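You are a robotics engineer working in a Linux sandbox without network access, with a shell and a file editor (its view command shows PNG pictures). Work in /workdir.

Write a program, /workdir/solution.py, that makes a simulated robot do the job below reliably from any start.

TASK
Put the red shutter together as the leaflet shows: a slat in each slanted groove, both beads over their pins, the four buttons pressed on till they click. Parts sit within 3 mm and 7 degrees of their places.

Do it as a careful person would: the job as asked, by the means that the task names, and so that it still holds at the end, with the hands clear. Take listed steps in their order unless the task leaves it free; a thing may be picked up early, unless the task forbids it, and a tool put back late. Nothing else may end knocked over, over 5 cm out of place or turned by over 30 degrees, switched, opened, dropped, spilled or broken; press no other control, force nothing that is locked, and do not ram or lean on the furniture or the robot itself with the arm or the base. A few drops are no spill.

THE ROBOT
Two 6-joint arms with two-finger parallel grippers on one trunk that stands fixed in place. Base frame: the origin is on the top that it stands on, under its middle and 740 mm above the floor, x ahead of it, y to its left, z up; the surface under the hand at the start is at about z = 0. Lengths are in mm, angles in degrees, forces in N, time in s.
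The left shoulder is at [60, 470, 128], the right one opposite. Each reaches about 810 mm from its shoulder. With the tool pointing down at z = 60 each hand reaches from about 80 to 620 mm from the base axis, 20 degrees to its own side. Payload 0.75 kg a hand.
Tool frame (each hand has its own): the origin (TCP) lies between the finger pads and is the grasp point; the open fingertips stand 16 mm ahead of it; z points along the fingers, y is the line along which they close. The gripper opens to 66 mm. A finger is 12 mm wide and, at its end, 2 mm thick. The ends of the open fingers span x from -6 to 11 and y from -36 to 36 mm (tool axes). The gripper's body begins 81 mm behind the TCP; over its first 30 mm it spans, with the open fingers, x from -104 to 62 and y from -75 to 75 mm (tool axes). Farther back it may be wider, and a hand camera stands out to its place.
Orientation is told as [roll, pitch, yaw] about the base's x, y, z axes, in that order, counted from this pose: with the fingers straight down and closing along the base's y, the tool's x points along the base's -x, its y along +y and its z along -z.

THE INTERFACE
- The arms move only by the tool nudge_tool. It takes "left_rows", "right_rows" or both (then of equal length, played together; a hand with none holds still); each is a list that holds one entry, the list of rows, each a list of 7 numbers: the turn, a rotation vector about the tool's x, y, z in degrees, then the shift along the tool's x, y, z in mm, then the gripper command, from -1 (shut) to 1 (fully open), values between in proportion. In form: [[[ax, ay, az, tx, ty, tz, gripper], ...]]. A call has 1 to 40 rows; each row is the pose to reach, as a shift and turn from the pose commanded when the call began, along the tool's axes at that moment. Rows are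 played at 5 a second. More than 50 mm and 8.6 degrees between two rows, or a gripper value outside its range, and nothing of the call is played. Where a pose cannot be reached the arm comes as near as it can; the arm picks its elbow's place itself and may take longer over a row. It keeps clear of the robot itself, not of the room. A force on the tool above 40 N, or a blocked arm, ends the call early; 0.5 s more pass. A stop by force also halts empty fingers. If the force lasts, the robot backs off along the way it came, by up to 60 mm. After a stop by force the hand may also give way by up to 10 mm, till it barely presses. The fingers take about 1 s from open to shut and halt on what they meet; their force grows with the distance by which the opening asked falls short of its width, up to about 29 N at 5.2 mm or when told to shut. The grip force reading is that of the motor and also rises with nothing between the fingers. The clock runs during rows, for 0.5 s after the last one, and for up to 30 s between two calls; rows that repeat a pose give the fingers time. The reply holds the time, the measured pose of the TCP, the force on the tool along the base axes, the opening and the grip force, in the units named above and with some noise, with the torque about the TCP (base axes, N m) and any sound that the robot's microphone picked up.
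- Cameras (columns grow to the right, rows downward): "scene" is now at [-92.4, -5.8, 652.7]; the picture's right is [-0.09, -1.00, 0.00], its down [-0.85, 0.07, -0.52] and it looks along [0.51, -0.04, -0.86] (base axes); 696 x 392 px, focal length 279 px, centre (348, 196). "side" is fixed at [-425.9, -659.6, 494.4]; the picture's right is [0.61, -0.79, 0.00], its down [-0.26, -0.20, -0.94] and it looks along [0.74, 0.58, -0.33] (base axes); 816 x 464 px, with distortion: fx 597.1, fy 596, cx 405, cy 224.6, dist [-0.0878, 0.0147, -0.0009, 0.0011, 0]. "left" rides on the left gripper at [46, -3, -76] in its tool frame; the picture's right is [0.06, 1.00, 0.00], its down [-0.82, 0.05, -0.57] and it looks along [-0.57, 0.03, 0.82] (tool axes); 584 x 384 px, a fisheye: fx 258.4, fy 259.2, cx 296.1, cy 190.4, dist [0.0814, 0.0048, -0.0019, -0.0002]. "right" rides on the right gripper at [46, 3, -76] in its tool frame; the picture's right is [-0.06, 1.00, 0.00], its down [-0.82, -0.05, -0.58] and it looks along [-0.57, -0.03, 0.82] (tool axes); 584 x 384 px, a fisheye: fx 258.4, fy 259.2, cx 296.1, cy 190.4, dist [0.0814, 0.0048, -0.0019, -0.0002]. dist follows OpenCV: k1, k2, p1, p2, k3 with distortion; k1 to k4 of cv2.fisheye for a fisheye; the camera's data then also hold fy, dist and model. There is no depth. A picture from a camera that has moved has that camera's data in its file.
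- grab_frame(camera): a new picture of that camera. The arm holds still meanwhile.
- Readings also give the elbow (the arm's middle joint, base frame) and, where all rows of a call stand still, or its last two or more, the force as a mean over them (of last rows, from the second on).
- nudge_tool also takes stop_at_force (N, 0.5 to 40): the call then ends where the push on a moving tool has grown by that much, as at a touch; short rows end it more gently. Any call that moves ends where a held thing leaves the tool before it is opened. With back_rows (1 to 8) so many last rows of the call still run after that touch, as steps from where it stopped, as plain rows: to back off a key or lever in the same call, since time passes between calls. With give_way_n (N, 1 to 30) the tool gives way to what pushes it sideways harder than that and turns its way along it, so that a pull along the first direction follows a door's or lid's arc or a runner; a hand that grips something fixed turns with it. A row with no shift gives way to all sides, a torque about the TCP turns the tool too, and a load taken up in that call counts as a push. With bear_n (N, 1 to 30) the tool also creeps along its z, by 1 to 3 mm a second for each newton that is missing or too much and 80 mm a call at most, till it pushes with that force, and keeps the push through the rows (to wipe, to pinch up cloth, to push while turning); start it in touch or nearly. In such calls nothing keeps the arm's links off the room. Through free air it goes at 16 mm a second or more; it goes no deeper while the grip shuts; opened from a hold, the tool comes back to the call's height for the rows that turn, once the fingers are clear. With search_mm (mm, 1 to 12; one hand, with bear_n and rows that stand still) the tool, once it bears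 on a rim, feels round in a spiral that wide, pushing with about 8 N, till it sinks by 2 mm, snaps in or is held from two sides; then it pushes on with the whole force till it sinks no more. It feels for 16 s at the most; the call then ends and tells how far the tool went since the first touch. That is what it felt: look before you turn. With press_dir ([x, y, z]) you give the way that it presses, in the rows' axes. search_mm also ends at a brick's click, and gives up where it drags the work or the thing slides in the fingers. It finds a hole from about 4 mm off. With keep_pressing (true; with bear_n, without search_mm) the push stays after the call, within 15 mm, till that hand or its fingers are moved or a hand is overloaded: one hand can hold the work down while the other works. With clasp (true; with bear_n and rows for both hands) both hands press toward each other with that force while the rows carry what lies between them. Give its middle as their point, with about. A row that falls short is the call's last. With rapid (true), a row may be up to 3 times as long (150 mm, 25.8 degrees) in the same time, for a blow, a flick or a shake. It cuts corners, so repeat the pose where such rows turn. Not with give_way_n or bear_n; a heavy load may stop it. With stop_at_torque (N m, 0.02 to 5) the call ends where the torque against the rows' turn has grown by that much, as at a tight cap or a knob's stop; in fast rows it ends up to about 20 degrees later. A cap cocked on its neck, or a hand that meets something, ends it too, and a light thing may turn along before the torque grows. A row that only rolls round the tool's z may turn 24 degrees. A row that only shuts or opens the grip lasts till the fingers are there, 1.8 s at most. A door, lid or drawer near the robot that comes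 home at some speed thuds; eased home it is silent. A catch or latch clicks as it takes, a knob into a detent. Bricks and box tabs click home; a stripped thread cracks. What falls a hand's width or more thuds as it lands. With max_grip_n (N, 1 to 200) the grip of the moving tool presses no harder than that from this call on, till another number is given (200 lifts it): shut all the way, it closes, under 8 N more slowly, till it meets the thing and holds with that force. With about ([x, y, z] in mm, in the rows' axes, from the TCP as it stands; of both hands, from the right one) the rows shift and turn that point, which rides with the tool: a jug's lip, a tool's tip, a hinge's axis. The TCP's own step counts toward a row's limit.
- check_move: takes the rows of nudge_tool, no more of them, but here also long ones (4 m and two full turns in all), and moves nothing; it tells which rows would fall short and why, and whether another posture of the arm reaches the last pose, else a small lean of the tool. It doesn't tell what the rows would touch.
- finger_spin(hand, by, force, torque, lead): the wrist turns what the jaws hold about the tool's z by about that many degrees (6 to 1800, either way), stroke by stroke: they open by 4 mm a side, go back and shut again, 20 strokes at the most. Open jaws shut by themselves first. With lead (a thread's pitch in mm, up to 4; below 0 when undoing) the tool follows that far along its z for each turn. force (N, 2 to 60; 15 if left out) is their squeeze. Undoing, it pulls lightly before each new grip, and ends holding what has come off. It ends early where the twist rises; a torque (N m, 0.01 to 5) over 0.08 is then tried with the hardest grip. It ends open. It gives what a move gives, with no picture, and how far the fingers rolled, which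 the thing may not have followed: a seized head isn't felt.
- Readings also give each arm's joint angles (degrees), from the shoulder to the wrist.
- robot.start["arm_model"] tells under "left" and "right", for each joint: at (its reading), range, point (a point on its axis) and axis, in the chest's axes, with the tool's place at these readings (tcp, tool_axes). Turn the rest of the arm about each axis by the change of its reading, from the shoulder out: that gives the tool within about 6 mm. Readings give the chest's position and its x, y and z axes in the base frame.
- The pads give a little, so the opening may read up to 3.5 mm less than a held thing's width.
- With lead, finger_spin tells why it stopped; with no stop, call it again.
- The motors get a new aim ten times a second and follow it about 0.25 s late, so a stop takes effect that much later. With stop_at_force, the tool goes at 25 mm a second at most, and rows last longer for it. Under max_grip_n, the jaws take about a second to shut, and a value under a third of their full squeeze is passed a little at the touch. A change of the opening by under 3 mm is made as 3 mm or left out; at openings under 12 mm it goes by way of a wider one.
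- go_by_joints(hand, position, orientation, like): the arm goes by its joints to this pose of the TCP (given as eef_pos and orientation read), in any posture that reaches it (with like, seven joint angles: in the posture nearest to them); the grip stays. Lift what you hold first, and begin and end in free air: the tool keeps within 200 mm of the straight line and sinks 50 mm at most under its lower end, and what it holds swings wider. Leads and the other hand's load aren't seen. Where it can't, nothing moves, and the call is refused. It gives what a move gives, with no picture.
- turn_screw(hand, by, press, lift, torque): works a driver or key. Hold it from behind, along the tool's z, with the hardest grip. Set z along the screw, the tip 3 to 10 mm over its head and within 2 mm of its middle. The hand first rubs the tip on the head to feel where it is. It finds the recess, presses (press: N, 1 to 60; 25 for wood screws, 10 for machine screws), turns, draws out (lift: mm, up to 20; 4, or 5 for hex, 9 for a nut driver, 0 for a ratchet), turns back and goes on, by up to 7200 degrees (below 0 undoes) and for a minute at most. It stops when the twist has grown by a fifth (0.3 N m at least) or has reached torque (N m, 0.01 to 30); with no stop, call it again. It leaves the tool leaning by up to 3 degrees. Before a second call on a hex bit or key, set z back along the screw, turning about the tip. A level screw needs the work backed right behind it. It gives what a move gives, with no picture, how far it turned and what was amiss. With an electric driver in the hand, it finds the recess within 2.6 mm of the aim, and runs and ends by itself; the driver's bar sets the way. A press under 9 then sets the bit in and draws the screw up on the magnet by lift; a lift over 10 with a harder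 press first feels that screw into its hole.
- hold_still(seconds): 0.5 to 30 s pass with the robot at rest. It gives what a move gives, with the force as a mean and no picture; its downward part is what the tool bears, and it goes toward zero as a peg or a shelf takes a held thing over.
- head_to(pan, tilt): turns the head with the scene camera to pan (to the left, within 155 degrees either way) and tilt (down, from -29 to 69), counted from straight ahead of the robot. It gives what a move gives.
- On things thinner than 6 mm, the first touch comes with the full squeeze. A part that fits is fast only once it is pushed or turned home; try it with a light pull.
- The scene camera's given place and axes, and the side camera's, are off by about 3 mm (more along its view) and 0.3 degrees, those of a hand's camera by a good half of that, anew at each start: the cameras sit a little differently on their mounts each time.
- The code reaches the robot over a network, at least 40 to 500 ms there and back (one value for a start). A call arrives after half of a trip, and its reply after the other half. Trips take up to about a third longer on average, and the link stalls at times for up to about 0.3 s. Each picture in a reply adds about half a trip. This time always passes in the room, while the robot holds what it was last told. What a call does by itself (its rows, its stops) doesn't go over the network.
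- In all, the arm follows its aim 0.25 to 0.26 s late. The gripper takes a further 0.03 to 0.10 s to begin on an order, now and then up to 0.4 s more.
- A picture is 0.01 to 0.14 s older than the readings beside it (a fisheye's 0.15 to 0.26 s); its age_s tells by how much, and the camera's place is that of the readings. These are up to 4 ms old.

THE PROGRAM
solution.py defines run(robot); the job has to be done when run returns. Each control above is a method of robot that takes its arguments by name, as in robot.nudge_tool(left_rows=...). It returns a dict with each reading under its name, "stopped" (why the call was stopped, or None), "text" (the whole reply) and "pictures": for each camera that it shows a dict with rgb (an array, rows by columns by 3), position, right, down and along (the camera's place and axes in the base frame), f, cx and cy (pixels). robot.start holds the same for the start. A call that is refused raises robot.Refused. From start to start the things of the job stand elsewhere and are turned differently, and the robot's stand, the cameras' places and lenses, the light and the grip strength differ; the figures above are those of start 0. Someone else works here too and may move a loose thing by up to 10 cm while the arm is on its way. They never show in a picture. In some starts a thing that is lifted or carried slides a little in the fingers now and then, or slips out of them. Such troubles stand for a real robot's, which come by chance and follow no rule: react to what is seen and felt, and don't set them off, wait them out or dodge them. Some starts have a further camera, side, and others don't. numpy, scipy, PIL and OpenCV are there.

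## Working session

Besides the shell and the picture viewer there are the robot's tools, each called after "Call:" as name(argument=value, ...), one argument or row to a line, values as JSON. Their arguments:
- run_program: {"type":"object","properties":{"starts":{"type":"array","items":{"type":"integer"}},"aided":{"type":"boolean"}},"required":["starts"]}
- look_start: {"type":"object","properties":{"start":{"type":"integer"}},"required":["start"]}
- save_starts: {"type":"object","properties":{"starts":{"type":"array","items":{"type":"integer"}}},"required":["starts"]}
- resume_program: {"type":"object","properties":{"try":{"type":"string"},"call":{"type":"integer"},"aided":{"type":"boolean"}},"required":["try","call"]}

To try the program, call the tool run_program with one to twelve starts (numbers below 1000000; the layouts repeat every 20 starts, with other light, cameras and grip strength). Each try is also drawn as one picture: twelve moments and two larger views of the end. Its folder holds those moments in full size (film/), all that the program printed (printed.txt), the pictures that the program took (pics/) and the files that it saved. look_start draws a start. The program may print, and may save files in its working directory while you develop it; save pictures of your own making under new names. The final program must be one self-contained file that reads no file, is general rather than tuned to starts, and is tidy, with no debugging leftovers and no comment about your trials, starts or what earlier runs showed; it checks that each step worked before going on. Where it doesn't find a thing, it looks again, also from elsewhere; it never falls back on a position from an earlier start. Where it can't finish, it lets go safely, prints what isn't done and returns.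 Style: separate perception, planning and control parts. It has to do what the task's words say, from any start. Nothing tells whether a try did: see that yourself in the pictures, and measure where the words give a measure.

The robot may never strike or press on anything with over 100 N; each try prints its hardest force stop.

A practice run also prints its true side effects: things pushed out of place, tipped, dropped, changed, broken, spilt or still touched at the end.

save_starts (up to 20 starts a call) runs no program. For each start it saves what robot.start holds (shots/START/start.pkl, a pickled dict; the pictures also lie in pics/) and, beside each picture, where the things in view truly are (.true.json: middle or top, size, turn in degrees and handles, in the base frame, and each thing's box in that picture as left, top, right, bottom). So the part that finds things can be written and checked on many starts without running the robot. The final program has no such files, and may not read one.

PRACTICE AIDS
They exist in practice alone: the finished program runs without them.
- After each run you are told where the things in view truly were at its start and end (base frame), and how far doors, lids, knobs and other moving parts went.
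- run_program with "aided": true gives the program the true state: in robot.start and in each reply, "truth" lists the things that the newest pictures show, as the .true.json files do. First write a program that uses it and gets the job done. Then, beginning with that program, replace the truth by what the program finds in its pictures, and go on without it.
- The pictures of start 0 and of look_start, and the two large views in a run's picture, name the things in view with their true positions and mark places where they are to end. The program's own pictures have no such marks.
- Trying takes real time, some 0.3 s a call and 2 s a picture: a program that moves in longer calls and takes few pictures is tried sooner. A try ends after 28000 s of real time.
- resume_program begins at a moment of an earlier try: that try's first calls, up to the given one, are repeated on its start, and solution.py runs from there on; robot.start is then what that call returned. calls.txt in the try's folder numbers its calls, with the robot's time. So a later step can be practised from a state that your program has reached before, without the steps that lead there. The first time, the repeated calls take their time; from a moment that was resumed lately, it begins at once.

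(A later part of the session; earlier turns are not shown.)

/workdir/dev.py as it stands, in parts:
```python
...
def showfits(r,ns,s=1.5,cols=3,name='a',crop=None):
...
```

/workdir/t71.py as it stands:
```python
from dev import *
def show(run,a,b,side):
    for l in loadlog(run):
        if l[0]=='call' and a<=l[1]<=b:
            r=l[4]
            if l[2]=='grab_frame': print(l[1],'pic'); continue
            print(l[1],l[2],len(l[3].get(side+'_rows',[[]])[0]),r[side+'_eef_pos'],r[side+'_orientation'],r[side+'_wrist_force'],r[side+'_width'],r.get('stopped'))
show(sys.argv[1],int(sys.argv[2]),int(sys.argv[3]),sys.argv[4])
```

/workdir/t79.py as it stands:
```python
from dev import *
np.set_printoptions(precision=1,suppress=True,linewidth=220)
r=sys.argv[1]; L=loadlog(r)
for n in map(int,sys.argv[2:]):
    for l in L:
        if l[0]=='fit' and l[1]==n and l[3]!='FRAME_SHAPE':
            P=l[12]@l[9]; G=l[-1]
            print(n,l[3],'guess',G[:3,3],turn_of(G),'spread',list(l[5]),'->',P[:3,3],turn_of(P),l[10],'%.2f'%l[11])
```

Call:
run_program(
  starts=[136,137,138,139,140,141,142,143,144,145,146,147],
)

```text
start 136: the program ran to its end; ended at 646 s after 164 calls; force stops 0; side effects: ls slat5 is still touched; picture: runs/056_start136/film.png
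truly, at the start (base frame, mm): shutter slat middle [451.0, 407.0, 24.0], turned -90.0 degrees; shutter slat middle [450.0, 374.0, 24.0], turned -90.0 degrees; shutter slat middle [450.0, 340.0, 24.0], turned -90.0 degrees; shutter slat middle [449.0, 306.0, 24.0], turned -90.0 degrees; shutter slat middle [449.0, 272.0, 24.0], turned -90.0 degrees; shutter slat middle [356.0, -237.0, 24.0], turned -90.0 degrees; shutter slat middle [353.0, -271.0, 24.0], turned -90.0 degrees; shutter slat middle [351.0, -305.0, 24.0], turned -90.0 degrees; shutter slat middle [348.0, -339.0, 24.0], turned -90.0 degrees; cover bead middle [156.0, -26.0, 17.0], turned -85.0 degrees; cover bead middle [205.0, -22.0, 17.0], turned -85.0 degrees; wooden button middle [140.0, 206.0, 8.0], turned -92.0 degrees; wooden button middle [264.0, 454.0, 8.0], turned -168.0 degrees; wooden button middle [460.0, -400.0, 8.0], turned -31.0 degrees; wooden button middle [125.0, -303.0, 8.0], turned 171.0 degrees; red shutter frame middle [390.0, 20.0, 40.0], turned -90.0 degrees
truly, at the end (base frame, mm): shutter slat middle [451.0, 407.0, 24.0], turned -90.0 degrees; shutter slat middle [450.0, 374.0, 24.0], turned -90.0 degrees; shutter slat middle [450.0, 340.0, 24.0], turned -90.0 degrees; shutter slat middle [449.0, 306.0, 24.0], turned -90.0 degrees; shutter slat middle [449.0, 272.0, 24.0], turned -90.0 degrees; shutter slat middle [379.0, 2.0, 197.0], turned 156.0 degrees; shutter slat middle [390.0, -21.0, 32.0], turned 90.0 degrees; shutter slat middle [390.0, -54.0, 32.0], turned 90.0 degrees; shutter slat middle [390.0, -87.0, 32.0], turned 90.0 degrees; cover bead middle [156.0, -26.0, 17.0], turned -85.0 degrees; cover bead middle [206.0, -22.0, 17.0], turned -86.0 degrees; wooden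 button middle [140.0, 206.0, 8.0], turned -92.0 degrees; wooden button middle [264.0, 454.0, 8.0], turned -168.0 degrees; wooden button middle [460.0, -400.0, 8.0], turned -31.0 degrees; wooden button middle [125.0, -303.0, 8.0], turned 171.0 degrees; red shutter frame middle [390.0, 21.0, 40.0], turned -90.0 degrees
Setback: a slat is not in the fingers.
Setback: a slat is not seen by the hand that is to take it.
Setback: a slat is not seen by the hand that is to take it.

start 137: the program ran to its end; ended at 1025 s after 466 calls; force stops 0; side effects: none; picture: runs/056_start137/film.png
truly, at the start (base frame, mm): shutter slat middle [464.0, 342.0, 24.0], turned 0.0 degrees; shutter slat middle [470.0, 309.0, 24.0], turned 0.0 degrees; shutter slat middle [476.0, 275.0, 24.0], turned 0.0 degrees; shutter slat middle [482.0, 242.0, 24.0], turned 0.0 degrees; shutter slat middle [489.0, 208.0, 24.0], turned 0.0 degrees; shutter slat middle [465.0, -379.0, 24.0], turned 0.0 degrees; shutter slat middle [446.0, -407.0, 24.0], turned 0.0 degrees; shutter slat middle [426.0, -435.0, 24.0], turned 0.0 degrees; shutter slat middle [407.0, -463.0, 24.0], turned 0.0 degrees; cover bead middle [169.0, -105.0, 17.0], turned -91.0 degrees; cover bead middle [218.0, -106.0, 17.0], turned -91.0 degrees; wooden button middle [249.0, 100.0, 8.0], turned -165.0 degrees; wooden button middle [283.0, 404.0, 8.0], turned 144.0 degrees; wooden button middle [192.0, -313.0, 8.0], turned -161.0 degrees; wooden button middle [248.0, -401.0, 8.0], turned 91.0 degrees; slat comb middle [476.0, 275.0, 9.0], turned -79.0 degrees
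truly, at the end (base frame, mm): shutter slat middle [389.0, -57.0, 32.0], turned -90.0 degrees; shutter slat middle [390.0, 75.0, 32.0], turned -90.0 degrees; shutter slat middle [390.0, 42.0, 32.0], turned -90.0 degrees; shutter slat middle [389.0, 9.0, 32.0], turned -90.0 degrees; shutter slat middle [389.0, -24.0, 32.0], turned -90.0 degrees; shutter slat middle [389.0, -90.0, 32.0], turned 90.0 degrees; shutter slat middle [389.0, -123.0, 32.0], turned 90.0 degrees; shutter slat middle [389.0, -156.0, 32.0], turned 90.0 degrees; shutter slat middle [390.0, -189.0, 32.0], turned 90.0 degrees; cover bead middle [475.0, -80.0, 56.0], turned -90.0 degrees; cover bead middle [303.0, -80.0, 56.0], turned -90.0 degrees; wooden button middle [476.0, 50.0, 68.0], turned -162.0 degrees; wooden button middle [304.0, 50.0, 68.0], turned 102.0 degrees; wooden button middle [475.0, -210.0, 68.0], turned -162.0 degrees; wooden button middle [303.0, -210.0, 68.0], turned 109.0 degrees; slat comb middle [437.0, -420.0, 9.0], turned -125.0 degrees

start 138: the program ran to its end; ended at 1032 s after 479 calls; force stops 0; side effects: none; picture: runs/056_start138/film.png
truly, at the start (base frame, mm): shutter slat middle [381.0, 301.0, 24.0], turned -90.0 degrees; shutter slat middle [375.0, 268.0, 24.0], turned -90.0 degrees; shutter slat middle [370.0, 234.0, 24.0], turned -90.0 degrees; shutter slat middle [364.0, 201.0, 24.0], turned -90.0 degrees; shutter slat middle [358.0, 167.0, 24.0], turned -90.0 degrees; shutter slat middle [489.0, -355.0, 24.0], turned -90.0 degrees; shutter slat middle [491.0, -389.0, 24.0], turned -90.0 degrees; shutter slat middle [493.0, -423.0, 24.0], turned -90.0 degrees; shutter slat middle [496.0, -457.0, 24.0], turned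 -90.0 degrees; cover bead middle [205.0, -110.0, 17.0], turned -92.0 degrees; cover bead middle [254.0, -111.0, 17.0], turned -92.0 degrees; wooden button middle [153.0, 160.0, 8.0], turned -87.0 degrees; wooden button middle [191.0, 388.0, 8.0], turned 74.0 degrees; wooden button middle [291.0, -430.0, 8.0], turned -86.0 degrees; wooden button middle [246.0, -470.0, 8.0], turned 137.0 degrees; red shutter frame middle [390.0, -80.0, 40.0], turned -90.0 degrees
truly, at the end (base frame, mm): shutter slat middle [389.0, -57.0, 32.0], turned -90.0 degrees; shutter slat middle [389.0, -24.0, 32.0], turned -90.0 degrees; shutter slat middle [390.0, 9.0, 32.0], turned -90.0 degrees; shutter slat middle [389.0, 75.0, 32.0], turned -90.0 degrees; shutter slat middle [389.0, 42.0, 32.0], turned -90.0 degrees; shutter slat middle [389.0, -90.0, 32.0], turned 90.0 degrees; shutter slat middle [389.0, -123.0, 32.0], turned 90.0 degrees; shutter slat middle [390.0, -189.0, 32.0], turned 90.0 degrees; shutter slat middle [389.0, -156.0, 32.0], turned 90.0 degrees; cover bead middle [303.0, -81.0, 56.0], turned -90.0 degrees; cover bead middle [476.0, -81.0, 56.0], turned -90.0 degrees; wooden button middle [476.0, 49.0, 68.0], turned -26.0 degrees; wooden button middle [304.0, 50.0, 68.0], turned 50.0 degrees; wooden button middle [303.0, -210.0, 68.0], turned -34.0 degrees; wooden button middle [475.0, -211.0, 68.0], turned -176.0 degrees; slat comb middle [492.0, -406.0, 9.0], turned -87.0 degrees
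Setback: a bead missed its seat.
Setback: a bead missed its seat.
Setback: a button was not gripped.

start 139: the program ran to its end; ended at 1145 s after 477 calls; force stops 0; side effects: none; picture: runs/056_start139/film.png
truly, at the start (base frame, mm): shutter slat middle [309.0, 403.0, 24.0], turned -127.0 degrees; shutter slat middle [328.0, 376.0, 24.0], turned -127.0 degrees; shutter slat middle [348.0, 348.0, 24.0], turned -127.0 degrees; shutter slat middle [368.0, 320.0, 24.0], turned -127.0 degrees; shutter slat middle [388.0, 292.0, 24.0], turned -127.0 degrees; shutter slat middle [239.0, -266.0, 24.0], turned -90.0 degrees; shutter slat middle [250.0, -298.0, 24.0], turned -90.0 degrees; shutter slat middle [260.0, -330.0, 24.0], turned -90.0 degrees; shutter slat middle [271.0, -363.0, 24.0], turned -90.0 degrees; cover bead middle [190.0, -22.0, 17.0], turned -91.0 degrees; cover bead middle [239.0, -22.0, 17.0], turned -91.0 degrees; wooden button middle [78.0, 219.0, 8.0], turned 90.0 degrees; wooden button middle [190.0, 254.0, 8.0], turned 77.0 degrees; wooden button middle [88.0, -90.0, 8.0], turned -64.0 degrees; wooden button middle [440.0, -281.0, 8.0], turned 27.0 degrees; slat comb middle [255.0, -314.0, 9.0], turned -72.0 degrees
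truly, at the end (base frame, mm): shutter slat middle [390.0, 45.0, 32.0], turned -90.0 degrees; shutter slat middle [390.0, 144.0, 32.0], turned 90.0 degrees; shutter slat middle [390.0, 78.0, 32.0], turned -90.0 degrees; shutter slat middle [391.0, 111.0, 32.0], turned -90.0 degrees; shutter slat middle [390.0, 177.0, 32.0], turned 90.0 degrees; shutter slat middle [390.0, -21.0, 32.0], turned 90.0 degrees; shutter slat middle [390.0, 12.0, 32.0], turned 90.0 degrees; shutter slat middle [390.0, -87.0, 32.0], turned 90.0 degrees; shutter slat middle [390.0, -54.0, 32.0], turned 90.0 degrees; cover bead middle [304.0, 21.0, 56.0], turned -90.0 degrees; cover bead middle [476.0, 21.0, 56.0], turned -90.0 degrees; wooden button middle [476.0, 151.0, 68.0], turned 129.0 degrees; wooden button middle [304.0, 151.0, 68.0], turned 79.0 degrees; wooden button middle [476.0, -109.0, 68.0], turned -105.0 degrees; wooden button middle [304.0, -109.0, 68.0], turned 67.0 degrees; slat comb middle [348.0, 348.0, 9.0], turned -55.0 degrees
Setback: a slat had to be pushed home.
Setback: an arm was stopped on its way.
Setback: a slat had to be pushed home.

start 140: the program ran to its end; ended at 1017 s after 436 calls; force stops 0; side effects: none; picture: runs/056_start140/film.png
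truly, at the start (base frame, mm): shutter slat middle [424.0, 436.0, 24.0], turned -90.0 degrees; shutter slat middle [417.0, 403.0, 24.0], turned -90.0 degrees; shutter slat middle [409.0, 370.0, 24.0], turned -90.0 degrees; shutter slat middle [402.0, 337.0, 24.0], turned -90.0 degrees; shutter slat middle [394.0, 303.0, 24.0], turned -90.0 degrees; shutter slat middle [385.0, -241.0, 24.0], turned -90.0 degrees; shutter slat middle [397.0, -273.0, 24.0], turned -90.0 degrees; shutter slat middle [409.0, -304.0, 24.0], turned -90.0 degrees; shutter slat middle [421.0, -336.0, 24.0], turned -90.0 degrees; cover bead middle [194.0, 43.0, 17.0], turned -90.0 degrees; cover bead middle [243.0, 43.0, 17.0], turned -90.0 degrees; wooden button middle [138.0, 19.0, 8.0], turned -72.0 degrees; wooden button middle [197.0, 277.0, 8.0], turned 110.0 degrees; wooden button middle [83.0, -58.0, 8.0], turned -146.0 degrees; wooden button middle [138.0, -336.0, 8.0], turned -172.0 degrees; red shutter frame middle [390.0, 20.0, 40.0], turned -90.0 degrees
truly, at the end (base frame, mm): shutter slat middle [390.0, 43.0, 32.0], turned -90.0 degrees; shutter slat middle [390.0, 142.0, 32.0], turned 90.0 degrees; shutter slat middle [390.0, 109.0, 32.0], turned -90.0 degrees; shutter slat middle [390.0, 76.0, 32.0], turned -90.0 degrees; shutter slat middle [390.0, 175.0, 32.0], turned 90.0 degrees; shutter slat middle [390.0, 10.0, 32.0], turned 90.0 degrees; shutter slat middle [390.0, -23.0, 32.0], turned 90.0 degrees; shutter slat middle [389.0, -56.0, 32.0], turned 90.0 degrees; shutter slat middle [390.0, -89.0, 32.0], turned 90.0 degrees; cover bead middle [476.0, 20.0, 56.0], turned -90.0 degrees; cover bead middle [304.0, 19.0, 56.0], turned -90.0 degrees; wooden button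 middle [476.0, -110.0, 68.0], turned -115.0 degrees; wooden button middle [304.0, 150.0, 68.0], turned 105.0 degrees; wooden button middle [476.0, 150.0, 68.0], turned -124.0 degrees; wooden button middle [304.0, -110.0, 68.0], turned 171.0 degrees; slat comb middle [409.0, 371.0, 9.0], turned -103.0 degrees
Setback: a button is not where it was.

start 141: the program ran to its end; ended at 1092 s after 480 calls; force stops 0; side effects: none; picture: runs/056_start141/film.png
truly, at the start (base frame, mm): shutter slat middle [350.0, 309.0, 24.0], turned -90.0 degrees; shutter slat middle [361.0, 277.0, 24.0], turned -90.0 degrees; shutter slat middle [372.0, 245.0, 24.0], turned -90.0 degrees; shutter slat middle [383.0, 213.0, 24.0], turned -90.0 degrees; shutter slat middle [395.0, 181.0, 24.0], turned -90.0 degrees; shutter slat middle [334.0, -348.0, 24.0], turned -90.0 degrees; shutter slat middle [330.0, -382.0, 24.0], turned -90.0 degrees; shutter slat middle [327.0, -416.0, 24.0], turned -90.0 degrees; shutter slat middle [324.0, -450.0, 24.0], turned -90.0 degrees; cover bead middle [204.0, -100.0, 17.0], turned -92.0 degrees; cover bead middle [253.0, -101.0, 17.0], turned -92.0 degrees; wooden button middle [188.0, 369.0, 8.0], turned 33.0 degrees; wooden button middle [98.0, -47.0, 8.0], turned -123.0 degrees; wooden button middle [71.0, -303.0, 8.0], turned 179.0 degrees; wooden button middle [191.0, -504.0, 8.0], turned -10.0 degrees; red shutter frame middle [390.0, -80.0, 40.0], turned -90.0 degrees
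truly, at the end (base frame, mm): shutter slat middle [390.0, -57.0, 32.0], turned -90.0 degrees; shutter slat middle [390.0, 76.0, 32.0], turned -90.0 degrees; shutter slat middle [389.0, -23.0, 32.0], turned -90.0 degrees; shutter slat middle [390.0, 43.0, 32.0], turned -90.0 degrees; shutter slat middle [390.0, 10.0, 32.0], turned -90.0 degrees; shutter slat middle [390.0, -89.0, 32.0], turned 90.0 degrees; shutter slat middle [390.0, -122.0, 32.0], turned 90.0 degrees; shutter slat middle [390.0, -155.0, 32.0], turned 90.0 degrees; shutter slat middle [390.0, -188.0, 32.0], turned 90.0 degrees; cover bead middle [303.0, -80.0, 56.0], turned -90.0 degrees; cover bead middle [476.0, -79.0, 56.0], turned -90.0 degrees; wooden button middle [476.0, 50.0, 68.0], turned -108.0 degrees; wooden button middle [304.0, 50.0, 68.0], turned -129.0 degrees; wooden button middle [476.0, -210.0, 68.0], turned 119.0 degrees; wooden button middle [304.0, -210.0, 68.0], turned 56.0 degrees; slat comb middle [329.0, -399.0, 9.0], turned -96.0 degrees
Setback: a slat missed its seat.
Setback: a bead missed its seat.

start 142: the program ran to its end; ended at 1077 s after 463 calls; force stops 0; side effects: none; picture: runs/056_start142/film.png
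truly, at the start (base frame, mm): shutter slat middle [339.0, 373.0, 24.0], turned -90.0 degrees; shutter slat middle [335.0, 339.0, 24.0], turned -90.0 degrees; shutter slat middle [330.0, 305.0, 24.0], turned -90.0 degrees; shutter slat middle [326.0, 272.0, 24.0], turned -90.0 degrees; shutter slat middle [322.0, 238.0, 24.0], turned -90.0 degrees; shutter slat middle [240.0, -283.0, 24.0], turned -90.0 degrees; shutter slat middle [243.0, -317.0, 24.0], turned -90.0 degrees; shutter slat middle [246.0, -351.0, 24.0], turned -90.0 degrees; shutter slat middle [248.0, -385.0, 24.0], turned -90.0 degrees; cover bead middle [121.0, -34.0, 17.0], turned -81.0 degrees; cover bead middle [169.0, -26.0, 17.0], turned -81.0 degrees; wooden button middle [349.0, 457.0, 8.0], turned -69.0 degrees; wooden button middle [123.0, 290.0, 8.0], turned -115.0 degrees; wooden button middle [213.0, -436.0, 8.0], turned 131.0 degrees; wooden button middle [17.0, -168.0, 8.0], turned 37.0 degrees; red shutter frame middle [340.0, -30.0, 40.0], turned -90.0 degrees
truly, at the end (base frame, mm): shutter slat middle [339.0, -7.0, 32.0], turned -90.0 degrees; shutter slat middle [340.0, 26.0, 32.0], turned -90.0 degrees; shutter slat middle [339.0, 59.0, 32.0], turned -90.0 degrees; shutter slat middle [339.0, 92.0, 32.0], turned -90.0 degrees; shutter slat middle [339.0, 125.0, 32.0], turned 90.0 degrees; shutter slat middle [339.0, -73.0, 32.0], turned 90.0 degrees; shutter slat middle [339.0, -106.0, 32.0], turned 90.0 degrees; shutter slat middle [340.0, -139.0, 32.0], turned 90.0 degrees; shutter slat middle [339.0, -40.0, 32.0], turned 90.0 degrees; cover bead middle [253.0, -30.0, 56.0], turned -90.0 degrees; cover bead middle [425.0, -30.0, 56.0], turned -90.0 degrees; wooden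 button middle [253.0, 99.0, 68.0], turned -130.0 degrees; wooden button middle [425.0, 99.0, 68.0], turned -99.0 degrees; wooden button middle [254.0, -161.0, 68.0], turned 173.0 degrees; wooden button middle [426.0, -161.0, 68.0], turned -24.0 degrees; slat comb middle [244.0, -335.0, 9.0], turned -85.0 degrees
Setback: a bead missed its seat.

start 143: the program ran to its end; ended at 1103 s after 439 calls; force stops 0; side effects: none; picture: runs/056_start143/film.png
truly, at the start (base frame, mm): shutter slat middle [363.0, 351.0, 24.0], turned -90.0 degrees; shutter slat middle [373.0, 318.0, 24.0], turned -90.0 degrees; shutter slat middle [383.0, 285.0, 24.0], turned -90.0 degrees; shutter slat middle [392.0, 253.0, 24.0], turned -90.0 degrees; shutter slat middle [402.0, 220.0, 24.0], turned -90.0 degrees; shutter slat middle [379.0, -362.0, 24.0], turned -90.0 degrees; shutter slat middle [364.0, -393.0, 24.0], turned -90.0 degrees; shutter slat middle [348.0, -423.0, 24.0], turned -90.0 degrees; shutter slat middle [333.0, -453.0, 24.0], turned -90.0 degrees; cover bead middle [179.0, -95.0, 17.0], turned -92.0 degrees; cover bead middle [228.0, -97.0, 17.0], turned -92.0 degrees; wooden button middle [185.0, 156.0, 8.0], turned 116.0 degrees; wooden button middle [121.0, 32.0, 8.0], turned 6.0 degrees; wooden button middle [183.0, -450.0, 8.0], turned 130.0 degrees; wooden button middle [115.0, -169.0, 8.0], turned -137.0 degrees; red shutter frame middle [390.0, -80.0, 40.0], turned -90.0 degrees
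truly, at the end (base frame, mm): shutter slat middle [391.0, -55.0, 32.0], turned -90.0 degrees; shutter slat middle [391.0, 77.0, 32.0], turned -90.0 degrees; shutter slat middle [391.0, 44.0, 32.0], turned -90.0 degrees; shutter slat middle [391.0, 11.0, 32.0], turned -90.0 degrees; shutter slat middle [391.0, -22.0, 32.0], turned -90.0 degrees; shutter slat middle [391.0, -88.0, 32.0], turned 90.0 degrees; shutter slat middle [391.0, -121.0, 32.0], turned 90.0 degrees; shutter slat middle [391.0, -154.0, 32.0], turned 90.0 degrees; shutter slat middle [391.0, -187.0, 32.0], turned 90.0 degrees; cover bead middle [477.0, -79.0, 56.0], turned -90.0 degrees; cover bead middle [304.0, -80.0, 56.0], turned -90.0 degrees; wooden button middle [305.0, 51.0, 68.0], turned 100.0 degrees; wooden button middle [477.0, 51.0, 68.0], turned 48.0 degrees; wooden button middle [305.0, -209.0, 68.0], turned 169.0 degrees; wooden button middle [477.0, -209.0, 68.0], turned -177.0 degrees; slat comb middle [356.0, -408.0, 9.0], turned -117.0 degrees

start 144: the program ran to its end; ended at 1048 s after 460 calls; force stops 0; side effects: none; picture: runs/056_start144/film.png
truly, at the start (base frame, mm): shutter slat middle [457.0, 327.0, 24.0], turned 0.0 degrees; shutter slat middle [451.0, 294.0, 24.0], turned 0.0 degrees; shutter slat middle [444.0, 260.0, 24.0], turned 0.0 degrees; shutter slat middle [438.0, 227.0, 24.0], turned 0.0 degrees; shutter slat middle [432.0, 194.0, 24.0], turned 0.0 degrees; shutter slat middle [446.0, -349.0, 24.0], turned -90.0 degrees; shutter slat middle [446.0, -383.0, 24.0], turned -90.0 degrees; shutter slat middle [446.0, -417.0, 24.0], turned -90.0 degrees; shutter slat middle [446.0, -451.0, 24.0], turned -90.0 degrees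; cover bead middle [198.0, -80.0, 17.0], turned -90.0 degrees; cover bead middle [248.0, -80.0, 17.0], turned -90.0 degrees; wooden button middle [115.0, 49.0, 8.0], turned -111.0 degrees; wooden button middle [159.0, -32.0, 8.0], turned -88.0 degrees; wooden button middle [249.0, -345.0, 8.0], turned 58.0 degrees; wooden button middle [317.0, -383.0, 8.0], turned 171.0 degrees; red shutter frame middle [390.0, -80.0, 40.0], turned -90.0 degrees
truly, at the end (base frame, mm): shutter slat middle [389.0, -56.0, 32.0], turned -90.0 degrees; shutter slat middle [390.0, -23.0, 32.0], turned -90.0 degrees; shutter slat middle [390.0, 76.0, 32.0], turned -90.0 degrees; shutter slat middle [390.0, 43.0, 32.0], turned -90.0 degrees; shutter slat middle [390.0, 10.0, 32.0], turned -90.0 degrees; shutter slat middle [390.0, -89.0, 32.0], turned 90.0 degrees; shutter slat middle [390.0, -123.0, 32.0], turned 90.0 degrees; shutter slat middle [390.0, -155.0, 32.0], turned 90.0 degrees; shutter slat middle [390.0, -188.0, 32.0], turned 90.0 degrees; cover bead middle [475.0, -80.0, 56.0], turned -90.0 degrees; cover bead middle [304.0, -79.0, 56.0], turned -90.0 degrees; wooden button middle [304.0, -210.0, 68.0], turned -130.0 degrees; wooden button middle [476.0, 50.0, 68.0], turned -128.0 degrees; wooden button middle [304.0, 50.0, 68.0], turned 118.0 degrees; wooden button middle [476.0, -210.0, 68.0], turned -168.0 degrees; slat comb middle [446.0, -401.0, 9.0], turned -90.0 degrees
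Setback: a button is not where it was.

start 145: the program ran to its end; ended at 1121 s after 478 calls; force stops 0; side effects: none; picture: runs/056_start145/film.png
truly, at the start (base frame, mm): shutter slat middle [270.0, 324.0, 24.0], turned -90.0 degrees; shutter slat middle [261.0, 291.0, 24.0], turned -90.0 degrees; shutter slat middle [253.0, 259.0, 24.0], turned -90.0 degrees; shutter slat middle [244.0, 226.0, 24.0], turned -90.0 degrees; shutter slat middle [236.0, 193.0, 24.0], turned -90.0 degrees; shutter slat middle [270.0, -382.0, 24.0], turned -90.0 degrees; shutter slat middle [279.0, -415.0, 24.0], turned -90.0 degrees; shutter slat middle [288.0, -448.0, 24.0], turned -90.0 degrees; shutter slat middle [297.0, -481.0, 24.0], turned -90.0 degrees; cover bead middle [91.0, -102.0, 17.0], turned -89.0 degrees; cover bead middle [140.0, -101.0, 17.0], turned -89.0 degrees; wooden button middle [-38.0, -97.0, 8.0], turned -52.0 degrees; wooden button middle [117.0, 274.0, 8.0], turned -34.0 degrees; wooden button middle [248.0, -316.0, 8.0], turned 166.0 degrees; wooden button middle [117.0, -369.0, 8.0], turned -14.0 degrees; red shutter frame middle [290.0, -80.0, 40.0], turned -90.0 degrees
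truly, at the end (base frame, mm): shutter slat middle [290.0, 76.0, 32.0], turned -90.0 degrees; shutter slat middle [290.0, 43.0, 32.0], turned -90.0 degrees; shutter slat middle [290.0, -23.0, 32.0], turned -90.0 degrees; shutter slat middle [291.0, -56.0, 32.0], turned -90.0 degrees; shutter slat middle [290.0, 10.0, 32.0], turned -90.0 degrees; shutter slat middle [290.0, -122.0, 32.0], turned 90.0 degrees; shutter slat middle [289.0, -188.0, 32.0], turned 90.0 degrees; shutter slat middle [290.0, -155.0, 32.0], turned 90.0 degrees; shutter slat middle [290.0, -89.0, 32.0], turned 90.0 degrees; cover bead middle [376.0, -80.0, 56.0], turned -90.0 degrees; cover bead middle [204.0, -79.0, 56.0], turned -90.0 degrees; wooden button middle [376.0, -210.0, 68.0], turned 128.0 degrees; wooden button middle [376.0, 50.0, 68.0], turned -14.0 degrees; wooden button middle [204.0, 50.0, 68.0], turned 146.0 degrees; wooden button middle [204.0, -210.0, 68.0], turned -34.0 degrees; slat comb middle [283.0, -432.0, 9.0], turned -75.0 degrees

start 146: the program ran to its end; ended at 1191 s after 461 calls; force stops 0; side effects: none; picture: runs/056_start146/film.png
truly, at the start (base frame, mm): shutter slat middle [342.0, 355.0, 24.0], turned 0.0 degrees; shutter slat middle [335.0, 321.0, 24.0], turned 0.0 degrees; shutter slat middle [329.0, 288.0, 24.0], turned 0.0 degrees; shutter slat middle [322.0, 255.0, 24.0], turned 0.0 degrees; shutter slat middle [315.0, 221.0, 24.0], turned 0.0 degrees; shutter slat middle [371.0, -325.0, 24.0], turned -90.0 degrees; shutter slat middle [376.0, -359.0, 24.0], turned -90.0 degrees; shutter slat middle [381.0, -393.0, 24.0], turned -90.0 degrees; shutter slat middle [386.0, -426.0, 24.0], turned -90.0 degrees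; cover bead middle [189.0, -63.0, 17.0], turned -89.0 degrees; cover bead middle [238.0, -62.0, 17.0], turned -89.0 degrees; wooden button middle [145.0, 76.0, 8.0], turned 165.0 degrees; wooden button middle [144.0, 372.0, 8.0], turned -165.0 degrees; wooden button middle [270.0, -386.0, 8.0], turned -1.0 degrees; wooden button middle [149.0, -350.0, 8.0], turned 36.0 degrees; red shutter frame middle [390.0, -80.0, 40.0], turned -90.0 degrees
truly, at the end (base frame, mm): shutter slat middle [390.0, 76.0, 32.0], turned -90.0 degrees; shutter slat middle [391.0, -56.0, 32.0], turned -90.0 degrees; shutter slat middle [391.0, 44.0, 32.0], turned -90.0 degrees; shutter slat middle [391.0, -22.0, 32.0], turned -90.0 degrees; shutter slat middle [390.0, 11.0, 32.0], turned -90.0 degrees; shutter slat middle [390.0, -121.0, 32.0], turned 90.0 degrees; shutter slat middle [391.0, -154.0, 32.0], turned 90.0 degrees; shutter slat middle [390.0, -89.0, 32.0], turned 90.0 degrees; shutter slat middle [390.0, -187.0, 32.0], turned 90.0 degrees; cover bead middle [477.0, -79.0, 56.0], turned -90.0 degrees; cover bead middle [304.0, -79.0, 56.0], turned -90.0 degrees; wooden button middle [305.0, 51.0, 68.0], turned -152.0 degrees; wooden button middle [477.0, 51.0, 68.0], turned 63.0 degrees; wooden button middle [477.0, -209.0, 68.0], turned 18.0 degrees; wooden button middle [305.0, -209.0, 68.0], turned 36.0 degrees; slat comb middle [378.0, -376.0, 9.0], turned -82.0 degrees
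Setback: a button is not where it was.

start 147: the program ran to its end; ended at 990 s after 443 calls; force stops 0; side effects: none; picture: runs/056_start147/film.png
truly, at the start (base frame, mm): shutter slat middle [382.0, 409.0, 24.0], turned -90.0 degrees; shutter slat middle [376.0, 376.0, 24.0], turned -90.0 degrees; shutter slat middle [369.0, 342.0, 24.0], turned -90.0 degrees; shutter slat middle [363.0, 309.0, 24.0], turned -90.0 degrees; shutter slat middle [356.0, 276.0, 24.0], turned -90.0 degrees; shutter slat middle [410.0, -338.0, 24.0], turned 0.0 degrees; shutter slat middle [395.0, -369.0, 24.0], turned 0.0 degrees; shutter slat middle [380.0, -399.0, 24.0], turned 0.0 degrees; shutter slat middle [365.0, -430.0, 24.0], turned 0.0 degrees; cover bead middle [151.0, 5.0, 17.0], turned -93.0 degrees; cover bead middle [200.0, 2.0, 17.0], turned -93.0 degrees; wooden button middle [71.0, 45.0, 8.0], turned 9.0 degrees; wooden button middle [190.0, 406.0, 8.0], turned 55.0 degrees; wooden button middle [212.0, -283.0, 8.0], turned -90.0 degrees; wooden button middle [61.0, -284.0, 8.0], turned -151.0 degrees; slat comb middle [387.0, -384.0, 9.0], turned -116.0 degrees
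truly, at the end (base frame, mm): shutter slat middle [340.0, 126.0, 32.0], turned 90.0 degrees; shutter slat middle [340.0, 94.0, 32.0], turned -90.0 degrees; shutter slat middle [341.0, 60.0, 32.0], turned -90.0 degrees; shutter slat middle [340.0, 28.0, 32.0], turned -90.0 degrees; shutter slat middle [340.0, -6.0, 32.0], turned -90.0 degrees; shutter slat middle [341.0, -38.0, 32.0], turned 90.0 degrees; shutter slat middle [340.0, -71.0, 32.0], turned 90.0 degrees; shutter slat middle [340.0, -105.0, 32.0], turned 90.0 degrees; shutter slat middle [341.0, -137.0, 32.0], turned 90.0 degrees; cover bead middle [255.0, -29.0, 56.0], turned -90.0 degrees; cover bead middle [426.0, -28.0, 56.0], turned -90.0 degrees; wooden button middle [254.0, 101.0, 68.0], turned -116.0 degrees; wooden button middle [426.0, 101.0, 68.0], turned -27.0 degrees; wooden button middle [255.0, -159.0, 68.0], turned -92.0 degrees; wooden button middle [427.0, -159.0, 68.0], turned 152.0 degrees; slat comb middle [386.0, -385.0, 9.0], turned -116.0 degrees
```

```bash
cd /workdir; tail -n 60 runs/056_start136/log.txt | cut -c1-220
```

```text
c93 p30 TAKE slat [ 355. -271.   24.] -> [  0. -43.  32.] right 0 t=214
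   p32 held d [ 0.1  0.  -0.2 -0.   0.   0.1] 85/0.96/0.96 
   stand d -0.4 calls 2 F [-5.5, -7.5, 7.2]
   p33 held d [-0.  -0.   0.2 -0.   0.3  0. ] 78/0.90/0.91 79/0.90/0.92 81/0.92/0.94 
   above [-0.4  0.6 47.8 -0.1  0.  -0.2] right
   p34 stage [-0.   0.1 31.8 -0.2 -0.1 -0.1] F [-3.4, -4.4, 2.1] d [ 0. -0.  0. -0.  0.  0.] 83/0.95 
   p35 stage [-0.1 -0.1 18.9 -0.3 -0.2 -0.1] F [-3.7, -5.7, 1.2] d [-0.  0. -0.  0. -0. -0.] 80/0.92 
   last [-0.1 -0.1 18.9 -0.3 -0.2 -0.1] F [-3.7, -5.7, 1.2]
   p36 seated -0.5 433/0.95 75/0.97 
c117 p36 TAKE slat [ 358. -237.   24.] -> [  0. -10.  32.] right 0 t=260
  [124] nudge_tool stopped in row 7 (right hand): the held thing left the tool; the commanded pose is now the measured one 
Setback: a slat is not in the fingers.
c127 p38 look slat flat slat [ 377. -109.    0.] lacking 1
c131 p40 look slat [ 286. -199.   24.] lacking 1
c133 p41 look slat [-116. -544.   24.] lacking 1
c135 p42 look slat [ 208. -577.   24.] lacking 1
c137 p43 look slat [ -70. -571.   24.] lacking 1
c139 p44 look slat [-137. -341.   24.] lacking 1
c142 p45 look slat [-112.  588.   24.] lacking 1
c145 p46 look slat [   3. -579.   24.] lacking 1
c147 p47 look flat slat [-140. -493.   24.] lacking 1
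c149 p48 look flat slat [ -28. -568.   24.] lacking 1
c151 p49 look flat slat [ 272. -195.   46.] lacking 0
c151 p49 TAKE flat slat [ 298. -205.   22.] -> [  0. -10.  32.] right 20 t=575
c157 p50  PASS
   p51 offered NOFIT 27/0.35/0.00 35/0.53/0.00 45/0.58/0.00 53/0.67/0.00 25/0.29/0.00 26/0.38/0.00
Setback: a slat is not seen by the hand that is to take it.
c161 p51  PASS
   p52 offered NOFIT 29/0.43/0.00 33/0.51/0.00 34/0.53/0.00 56/0.71/0.00 25/0.33/0.00 28/0.47/0.00
Setback: a slat is not seen by the hand that is to take it.
c164 p52  SET DOWN
^^^^^^
  File "solution.py", line 1923, in run
    job.assemble()
    ~~~~~~~~~~~~^^
  File "solution.py", line 1895, in assemble
    self.advance(kinds[0] if kinds else None)
    ~~~~~~~~~~~~^^^^^^^^^^^^^^^^^^^^^^^^^^^^^
  File "solution.py", line 1972, in g
    r=f(self,*a,**k)
  File "solution.py", line 1878, in advance
    self.deliver(holder)
    ~~~~~~~~~~~~^^^^^^^^
  File "solution.py", line 1739, in deliver
    self.set_down(arm, part.seat)
    ~~~~~~~~~~~~~^^^^^^^^^^^^^^^^
  File "solution.py", line 1972, in g
    r=f(self,*a,**k)
  File "solution.py", line 1701, in set_down
    part.place = self.planner.free_spot(arm, seat)
                 ~~~~~~~~~~~~~~~~~~~~~~^^^^^^^^^^^
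  File "solution.py", line 1240, in free_spot
    ends = [] if seat is None else [way for each in self.bench.arms for way in self.puts(each, form, seat)]
                                                                               ~~~~~~~~~^^^^^^^^^^^^^^^^^^
  File "solution.py", line 1188, in puts
    return self.ways(arm, kind, self.bench.frame @ seat, RELEASES[kind], leans, SEAT_HEIGHTS[kind], grip=grip)
                                                         ~~~~~~~~^^^^^^
KeyError: 'flat slat'

END real 1157 cpu 365
```

```bash
cd /workdir; grep -n -B12 -A8 "stopped on its way" runs/056_start139/log.txt | cut -c1-260; cat src/e_kinematics.py
```

```text
81-   last [ 0.7 -0.3 19.  -0.1 -0.6  0.1] F [-7.3, -10.9, 0.5]
82-   p66 seated -0.2 299/0.94 65/0.97 
83-c263 p66 TAKE slat [332. 373.  24.] -> [  0. 122.  32.] left 0 t=662
84-   p68 held d [ 0.1 -0.1  0.1 -0.  -0.  -0.1] 75/0.91/0.92 
85-   stand d 0.1 calls 2 F [8.7, -13.4, 2.3]
86-   p69 held d [ 0.   0.1 -0.2  0.  -0.3  0. ] 74/0.92 
87-   above [ 0.2  0.1 46.6 -0.2  0.4 -0.2] left
88-   p70 stage [ 0.2 -0.1 32.6 -0.4 -0.7 -0.2] F [9.2, -13.5, -0.8] d [-0.2 -0.  -0.5  0.  -0.6  0.1] 73/0.89/0.93 72/0.89/0.94 72/0.89/0.93 
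89-   p71 stage [-0.2  0.3 19.1 -0.4  0.5  0. ] F [9.5, -12.6, -1.4] d [ 0.2  0.   0.4  0.   0.5 -0.1] 67/0.91/0.92 
90-   last [-0.2  0.3 19.1 -0.4  0.5  0. ] F [9.5, -12.6, -1.4]
91-   p72 seated 11.5 273/0.91 72/1.00 [ 0.4 -0.8  9.7 -1.6  1.3 -0. ]
92-  [287] nudge_tool  left hand out of reach, approached as far as the arm can: row 5 (row 5: joint 5 at its end (1 is at the shoulder); short by 5.0 mm and 0.0 degrees)
93:Setback: an arm was stopped on its way.
94-   p73 seated 11.4 277/0.90 72/1.00 [ 0.4 -0.8  9.7 -1.6  1.3  0. ]
95-   p74 seated 11.5 313/0.91 71/1.00 [ 0.5 -0.8  9.5 -1.6  1.4  0. ]
96-   p75 seated 11.3 260/0.91 69/1.00 [ 0.5 -0.8  9.5 -1.5  1.3 -0. ]
97-   push 5.1 [393.0, 131.3, 64.1] [1.2, -4.6, 0.4]
98-   push 10.2 [393.4, 132.8, 64.6] [-1.8, -5.5, 2.5]
99-Setback: a slat had to be pushed home.
100-   p76 seated -0.9 282/0.93 66/0.99 
101-c306 p76 TAKE slat [391. 290.  22.] -> [  0. 156.  32.] left 0 t=747


# ============================== planning ==============================

JOINTS = [0, 1, 3, 4, 5, 6]                 # the readings hold a seventh joint that never moves


class Chain:
    """Forward and inverse kinematics of one arm, in the base frame."""

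    def __init__(self, model, chest, mount):
        self.home = np.array(model["at"])[JOINTS]
        self.limits = np.array(model["range"])[JOINTS]
        self.axes = unit(np.array(model["axis"])[JOINTS]) @ chest[:3, :3].T
        self.points = apply(chest, np.array(model["point"])[JOINTS])
        self.tool = chest @ from_axes(np.array(model["tool_axes"]).T, model["tcp"])
        self.shoulder, elbow, wrist = self.points[[1, 2, 4]]
        self.upper, self.fore = norm(elbow - self.shoulder), norm(wrist - elbow)
        self.hand = norm(self.tool[:3, 3] - wrist)
        self.home_fold = self.fold(wrist)
        self.offsets, self.stand, self.mount, self.as_read = np.zeros(6), np.eye(4), mount, self

    def corrected(self, errors):
        """This arm with errors in its joints' zeros, its camera's seat and its stand."""
        out = copy.copy(self)
        out.offsets, out.mount = errors[:6], self.mount @ pose(errors[6:9], errors[9:12])
        out.stand = pose(self.shoulder + errors[12:15], errors[15:18]) @ pose(-self.shoulder)
        return out

    def frames(self, q):
        """The tool's pose, and each joint's axis and a point on it."""
        t, axes, points = self.stand, np.empty((6, 3)), np.empty((6, 3))
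        for j, angle in enumerate(q + self.offsets - self.home):
            axes[j], points[j] = t[:3, :3] @ self.axes[j], apply(t, self.points[j])
            step = turned(self.axes[j] * angle)
            step[:3, 3] = self.points[j] - step[:3, :3] @ self.points[j]
            t = t @ step
        return t @ self.tool, axes, points

    def forward(self, q):
        return self.frames(q)[0]

    def jacobian(self, q):
        tool, axes, points = self.frames(q)
        return tool, np.vstack([np.radians(np.cross(axes, tool[:3, 3] - points)).T, axes.T])

    def fold(self, wrist):
        """Bearing, lean of the upper arm and bend of the elbow that bring the wrist to this point."""
        way = wrist - self.shoulder
        span = np.clip(norm(way), 30, self.upper + self.fore - 0.1)
        rise = np.arccos((self.upper ** 2 + span ** 2 - self.fore ** 2) / (2 * self.upper * span))
        lean = np.arccos(way[2] / norm(way)) - rise
        bend = np.arccos((span ** 2 - self.upper ** 2 - self.fore ** 2) / (2 * self.upper * self.fore))
        return np.degrees([np.arctan2(way[1], way[0]) * np.sign(self.axes[0, 2]), lean, bend])

    def posture(self, target):
        """Joint angles for this pose, with the elbow up and the wrist bent forward; or None."""
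        wrist = apply(inv(self.stand) @ target, -Z * self.hand)
        if norm(wrist - self.shoulder) > self.upper + self.fore - 1:
            return None
        q = np.r_[self.home[:3] + self.fold(wrist) - self.home_fold, 0, 0, 0]
        straight, axes, _ = self.frames(q - self.offsets)
        signs = np.sign([axes[3] @ straight[:3, 2], axes[4] @ straight[:3, 1], axes[5] @ straight[:3, 2]])
        turn = Rotation.from_matrix(straight[:3, :3].T @ target[:3, :3] @ turned((0, 1e-3, 0))[:3, :3])
        q[3:] = turn.as_euler("ZYZ", degrees=True) * signs
        if q[4] < 0:
            q[3:] = q[3] + 180, -q[4], q[5] + 180
        return self.solve(target, (q - self.offsets + 180) % 360 - 180)

    def solve(self, target, q):
        """Joint angles near q that give this pose, or None."""
        q, scale = np.array(q, float), np.array([1, 1, 1, 4, 4, 4.0])
        for _ in range(25):
            tool, jacobian = self.jacobian(q)
            error = gap(tool, target) * scale
            if norm(error) < 0.01:
                return q
            jacobian = jacobian * scale[:, None]
            step = np.linalg.solve(jacobian.T @ jacobian + 0.02 * np.eye(6), jacobian.T @ error)
            q += step * min(1, 15 / np.abs(step).max())
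        return None

    def ease(self, q):
        """Degrees to the nearest joint limit, stretched elbow or straight wrist."""
        return min((q - self.limits[:, 0]).min(), (self.limits[:, 1] - q).min(),
                   q[2] - self.home[2] + self.home_fold[2] - 12, q[4] - 12)

    def loads(self, q):
        """Roughly the torque of the arm's weight about each joint, in N m."""
        tool, axes, points = self.frames(q)
        masses = [(1, 0.8, 0.3 * points[1] + 0.7 * points[2]), (2, 0.6, 0.5 * (points[2] + points[4])),
                  (4, 0.9, 0.5 * (points[4] + tool[:3, 3]))]
        out = np.zeros(6)
        for last, mass, place in masses:
            arms = np.cross(place - points[:last + 1], -Z * mass * 9.81e-3)
            out[:last + 1] += (arms * axes[:last + 1]).sum(1)
        return out


class Calibration:
    """How the arms truly stand against their readings, and where the frame is: learnt from the hands' pictures."""

    ARM_SPREAD = [2.5] * 6 + [1.5, 1.5, 2, 0.2, 0.2, 0.2] + [1.2, 1.2, 1.2, 0.2, 0.2, 0.01]
    SPREAD = np.array(ARM_SPREAD * 2 + [5, 5, 0.4, 0.03, 0.03, 0.5])
    FLOOR = np.diag([0.35] * 3 + [0.07] * 3) ** 2

    def __init__(self, arms, frame):
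        self.arms, self.first_frame = arms, frame
        self.values, self.sightings = np.zeros(len(self.SPREAD)), []

    def chain(self, arm, values):
        return arm.model.corrected(values[18 * self.arms.index(arm):][:18])

    def frame(self, values=None):
        return nudged(self.first_frame, (self.values if values is None else values)[-6:])

    def count(self, arm):
        return sum(sighting[0] is arm for sighting in self.sightings)

    def learn_grip(self, arm, seen):
        """A gripped part, seen at this pose from the camera, lies midway between the fingers."""
        self.learn(arm, lambda values: (self.chain(arm, values).mount @ seen)[1:2, 3] / 0.3)

    def learn_frame(self, arm, joints, fit):
        weight = np.linalg.inv(np.linalg.cholesky(fit.covariance + self.FLOOR))

        def misfit(values):
            chain = self.chain(arm, values)
            off = inv(chain.forward(joints) @ chain.mount) @ self.frame(values) @ inv(fit.seen)
            return weight @ np.r_[off[:3, 3], turn_of(off)]

        self.learn(arm, misfit)

    def learn(self, arm, misfit):
        self.sightings.append([arm, misfit, None])
        young = self.count(arm) < 5
        for _ in range(3):
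            information, pull = np.diag(self.SPREAD ** -2), self.values / self.SPREAD ** 2
            for sighting in self.sightings:
                errors = sighting[1](self.values)
                fresh = young and sighting[0] is arm
                if fresh or sighting[2] is None:
                    steps = 0.01 * np.eye(len(self.values))
                    sighting[2] = np.stack([sighting[1](self.values + step) - errors for step in steps], 1) / 0.01
                trust = 1 if fresh else 1 / (1 + errors @ errors / 60)
                information = information + trust * sighting[2].T @ sighting[2]
                pull = pull + trust * sighting[2].T @ errors
            self.values = self.values - np.linalg.solve(information, pull)
        for each in self.arms:
            each.chain = self.chain(each, self.values)
```

```bash
cd /workdir; python3 -c "
from dev import *
showfits('056_start136',[49,50,51,52],1.5,2)"; python3 t79.py 056_start136 50 51 | cut -c1-200 | head -30; python3 t71.py 056_start136 151 164 right | cut -c1-200
```

```text
50 FLAT_SHAPE guess [ 298.4 -204.1    3.5] [ 0.   0.  -8.9] spread [8, 6, 0.3, 0.3, 0.2, 3] -> [ 305.6 -213.     3.2] [-0.9  0.7 -5.1] 53 0.53
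50 FLAT_SHAPE guess [ 297.7 -205.1   21.6] [-18.4  10.9  -7.2] spread [8, 6, 0.3, 0.3, 0.2, 3] -> [ 297.8 -203.1   21.2] [-17.9  10.4  -7.9] 60 0.73
50 FLAT_SHAPE guess [ 298.4 -204.1    3.5] [ 0.   0.  -8.9] spread [8, 8, 8, 12, 6, 3] -> [ 299.1 -204.4   18.6] [-20.3   9.2  -7.3] 80 0.99
51 HELD_SLAT_SHAPE guess [379.9   1.2 207.8] [  73.8  -53.3 -128.6] spread [2, 2, 2, 0.5, 0.5, 0.5] -> [380.1   1.7 207.2] [  73.7  -53.3 -128.6] 27 0.35
51 HELD_SLAT_SHAPE guess [379.9   1.2 207.8] [  73.8  -53.3 -128.6] spread [4, 4, 4, 1, 3, 3] -> [385.    5.1 199.6] [  80.6  -46.8 -117.2] 35 0.53
51 HELD_SLAT_SHAPE guess [379.9   1.2 207.8] [  73.8  -53.3 -128.6] spread [10, 3, 8, 1, 5, 2] -> [394.8  -3.6 199. ] [  77.4  -53.9 -126.4] 45 0.58
51 HELD_SLAT_SHAPE guess [378.3   5.6 199.6] [  62.7  -59.2 -117. ] spread [4, 4, 4, 1, 3, 3] -> [383.3   3.9 200. ] [  62.8  -58.2 -121.2] 53 0.67
51 HELD_SLAT_SHAPE guess [380.3  -5.1 215. ] [  85.1  -45.9 -139.6] spread [4, 4, 4, 1, 3, 3] -> [392.3   0.9 225.7] [  87.4  -45.2 -138.4] 25 0.29
51 HELD_SLAT_SHAPE guess [375.6   7.9 190.7] [  51.9  -63.7 -105.1] spread [4, 4, 4, 1, 3, 3] -> [387.8  19.7 196. ] [  55.2  -61.5 -112.2] 26 0.38
51 HELD_SLAT_SHAPE guess [379.4 -12.8 220.5] [-94.3  35.9 146.4] spread [4, 4, 4, 1, 3, 3] -> [372.4 -12.6 213.7] [-86.   29.2 141.6] 27 0.43
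51 HELD_SLAT_SHAPE guess [372.    7.9 182. ] [ 41.3 -67.1 -92.8] spread [4, 4, 4, 1, 3, 3] -> [362.7  -2.4 181.4] [ 40.8 -68.1 -94.6] 24 0.24
51 HELD_SLAT_SHAPE guess [377.4 -21.3 224. ] [-92.1  21.9 135.7] spread [4, 4, 4, 1, 3, 3] -> [363.9 -12.3 215.3] [-97.   23.2 129.6] 24 0.41
51 HELD_SLAT_SHAPE guess [367.6   5.6 173.8] [ 31.  -69.4 -80.3] spread [4, 4, 4, 1, 3, 3] -> [372.1  14.7 180.2] [ 29.9 -64.5 -74.7] 17 0.17
51 HELD_SLAT_SHAPE guess [374.3 -30.2 225.3] [-89.    9.2 124.4] spread [4, 4, 4, 1, 3, 3] -> [375.1 -31.3 219.4] [-87.9   9.4 125.7] 22 0.43
151 pic
152 nudge_tool 8 [261.0, -174.9, 90.9] [-21.3, -11.5, 2.8] [-2.8, -5.6, 1.2] 46.1 None
153 pic
154 nudge_tool 7 [264.5, -181.1, 62.9] [-23.3, -13.3, 3.8] [0.0, 0.9, 3.0] 46.1 None
155 nudge_tool 11 [269.8, -190.3, 39.1] [-23.6, -13.0, 4.1] [-0.7, 1.3, 2.2] 46.1 None
156 nudge_tool 2 [269.7, -190.7, 38.5] [-23.7, -13.0, 4.2] [-0.9, 2.5, 3.8] 34.8 None
157 nudge_tool 9 [262.8, -177.5, 82.8] [-24.0, -13.3, 2.5] [0.1, -3.9, -5.4] 34.8 None
158 nudge_tool 28 [350.1, -25.6, 186.6] [29.5, -55.3, 46.2] [-1.2, -1.2, 2.0] 34.8 None
159 nudge_tool 0 [350.7, -26.1, 184.9] [29.4, -55.2, 46.1] [-0.8, -0.4, 0.5] 34.8 None
160 pic
161 nudge_tool 0 [350.9, -26.3, 183.2] [29.4, -55.0, 46.1] [-1.1, -1.1, 0.9] 34.8 None
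162 nudge_tool 0 [351.0, -26.4, 182.7] [29.3, -55.0, 46.1] [-0.4, -1.1, 0.8] 34.8 None
163 pic
164 nudge_tool 0 [351.2, -26.5, 182.2] [29.3, -54.9, 46.0] [-0.6, -0.4, 0.3] 34.8 None
```

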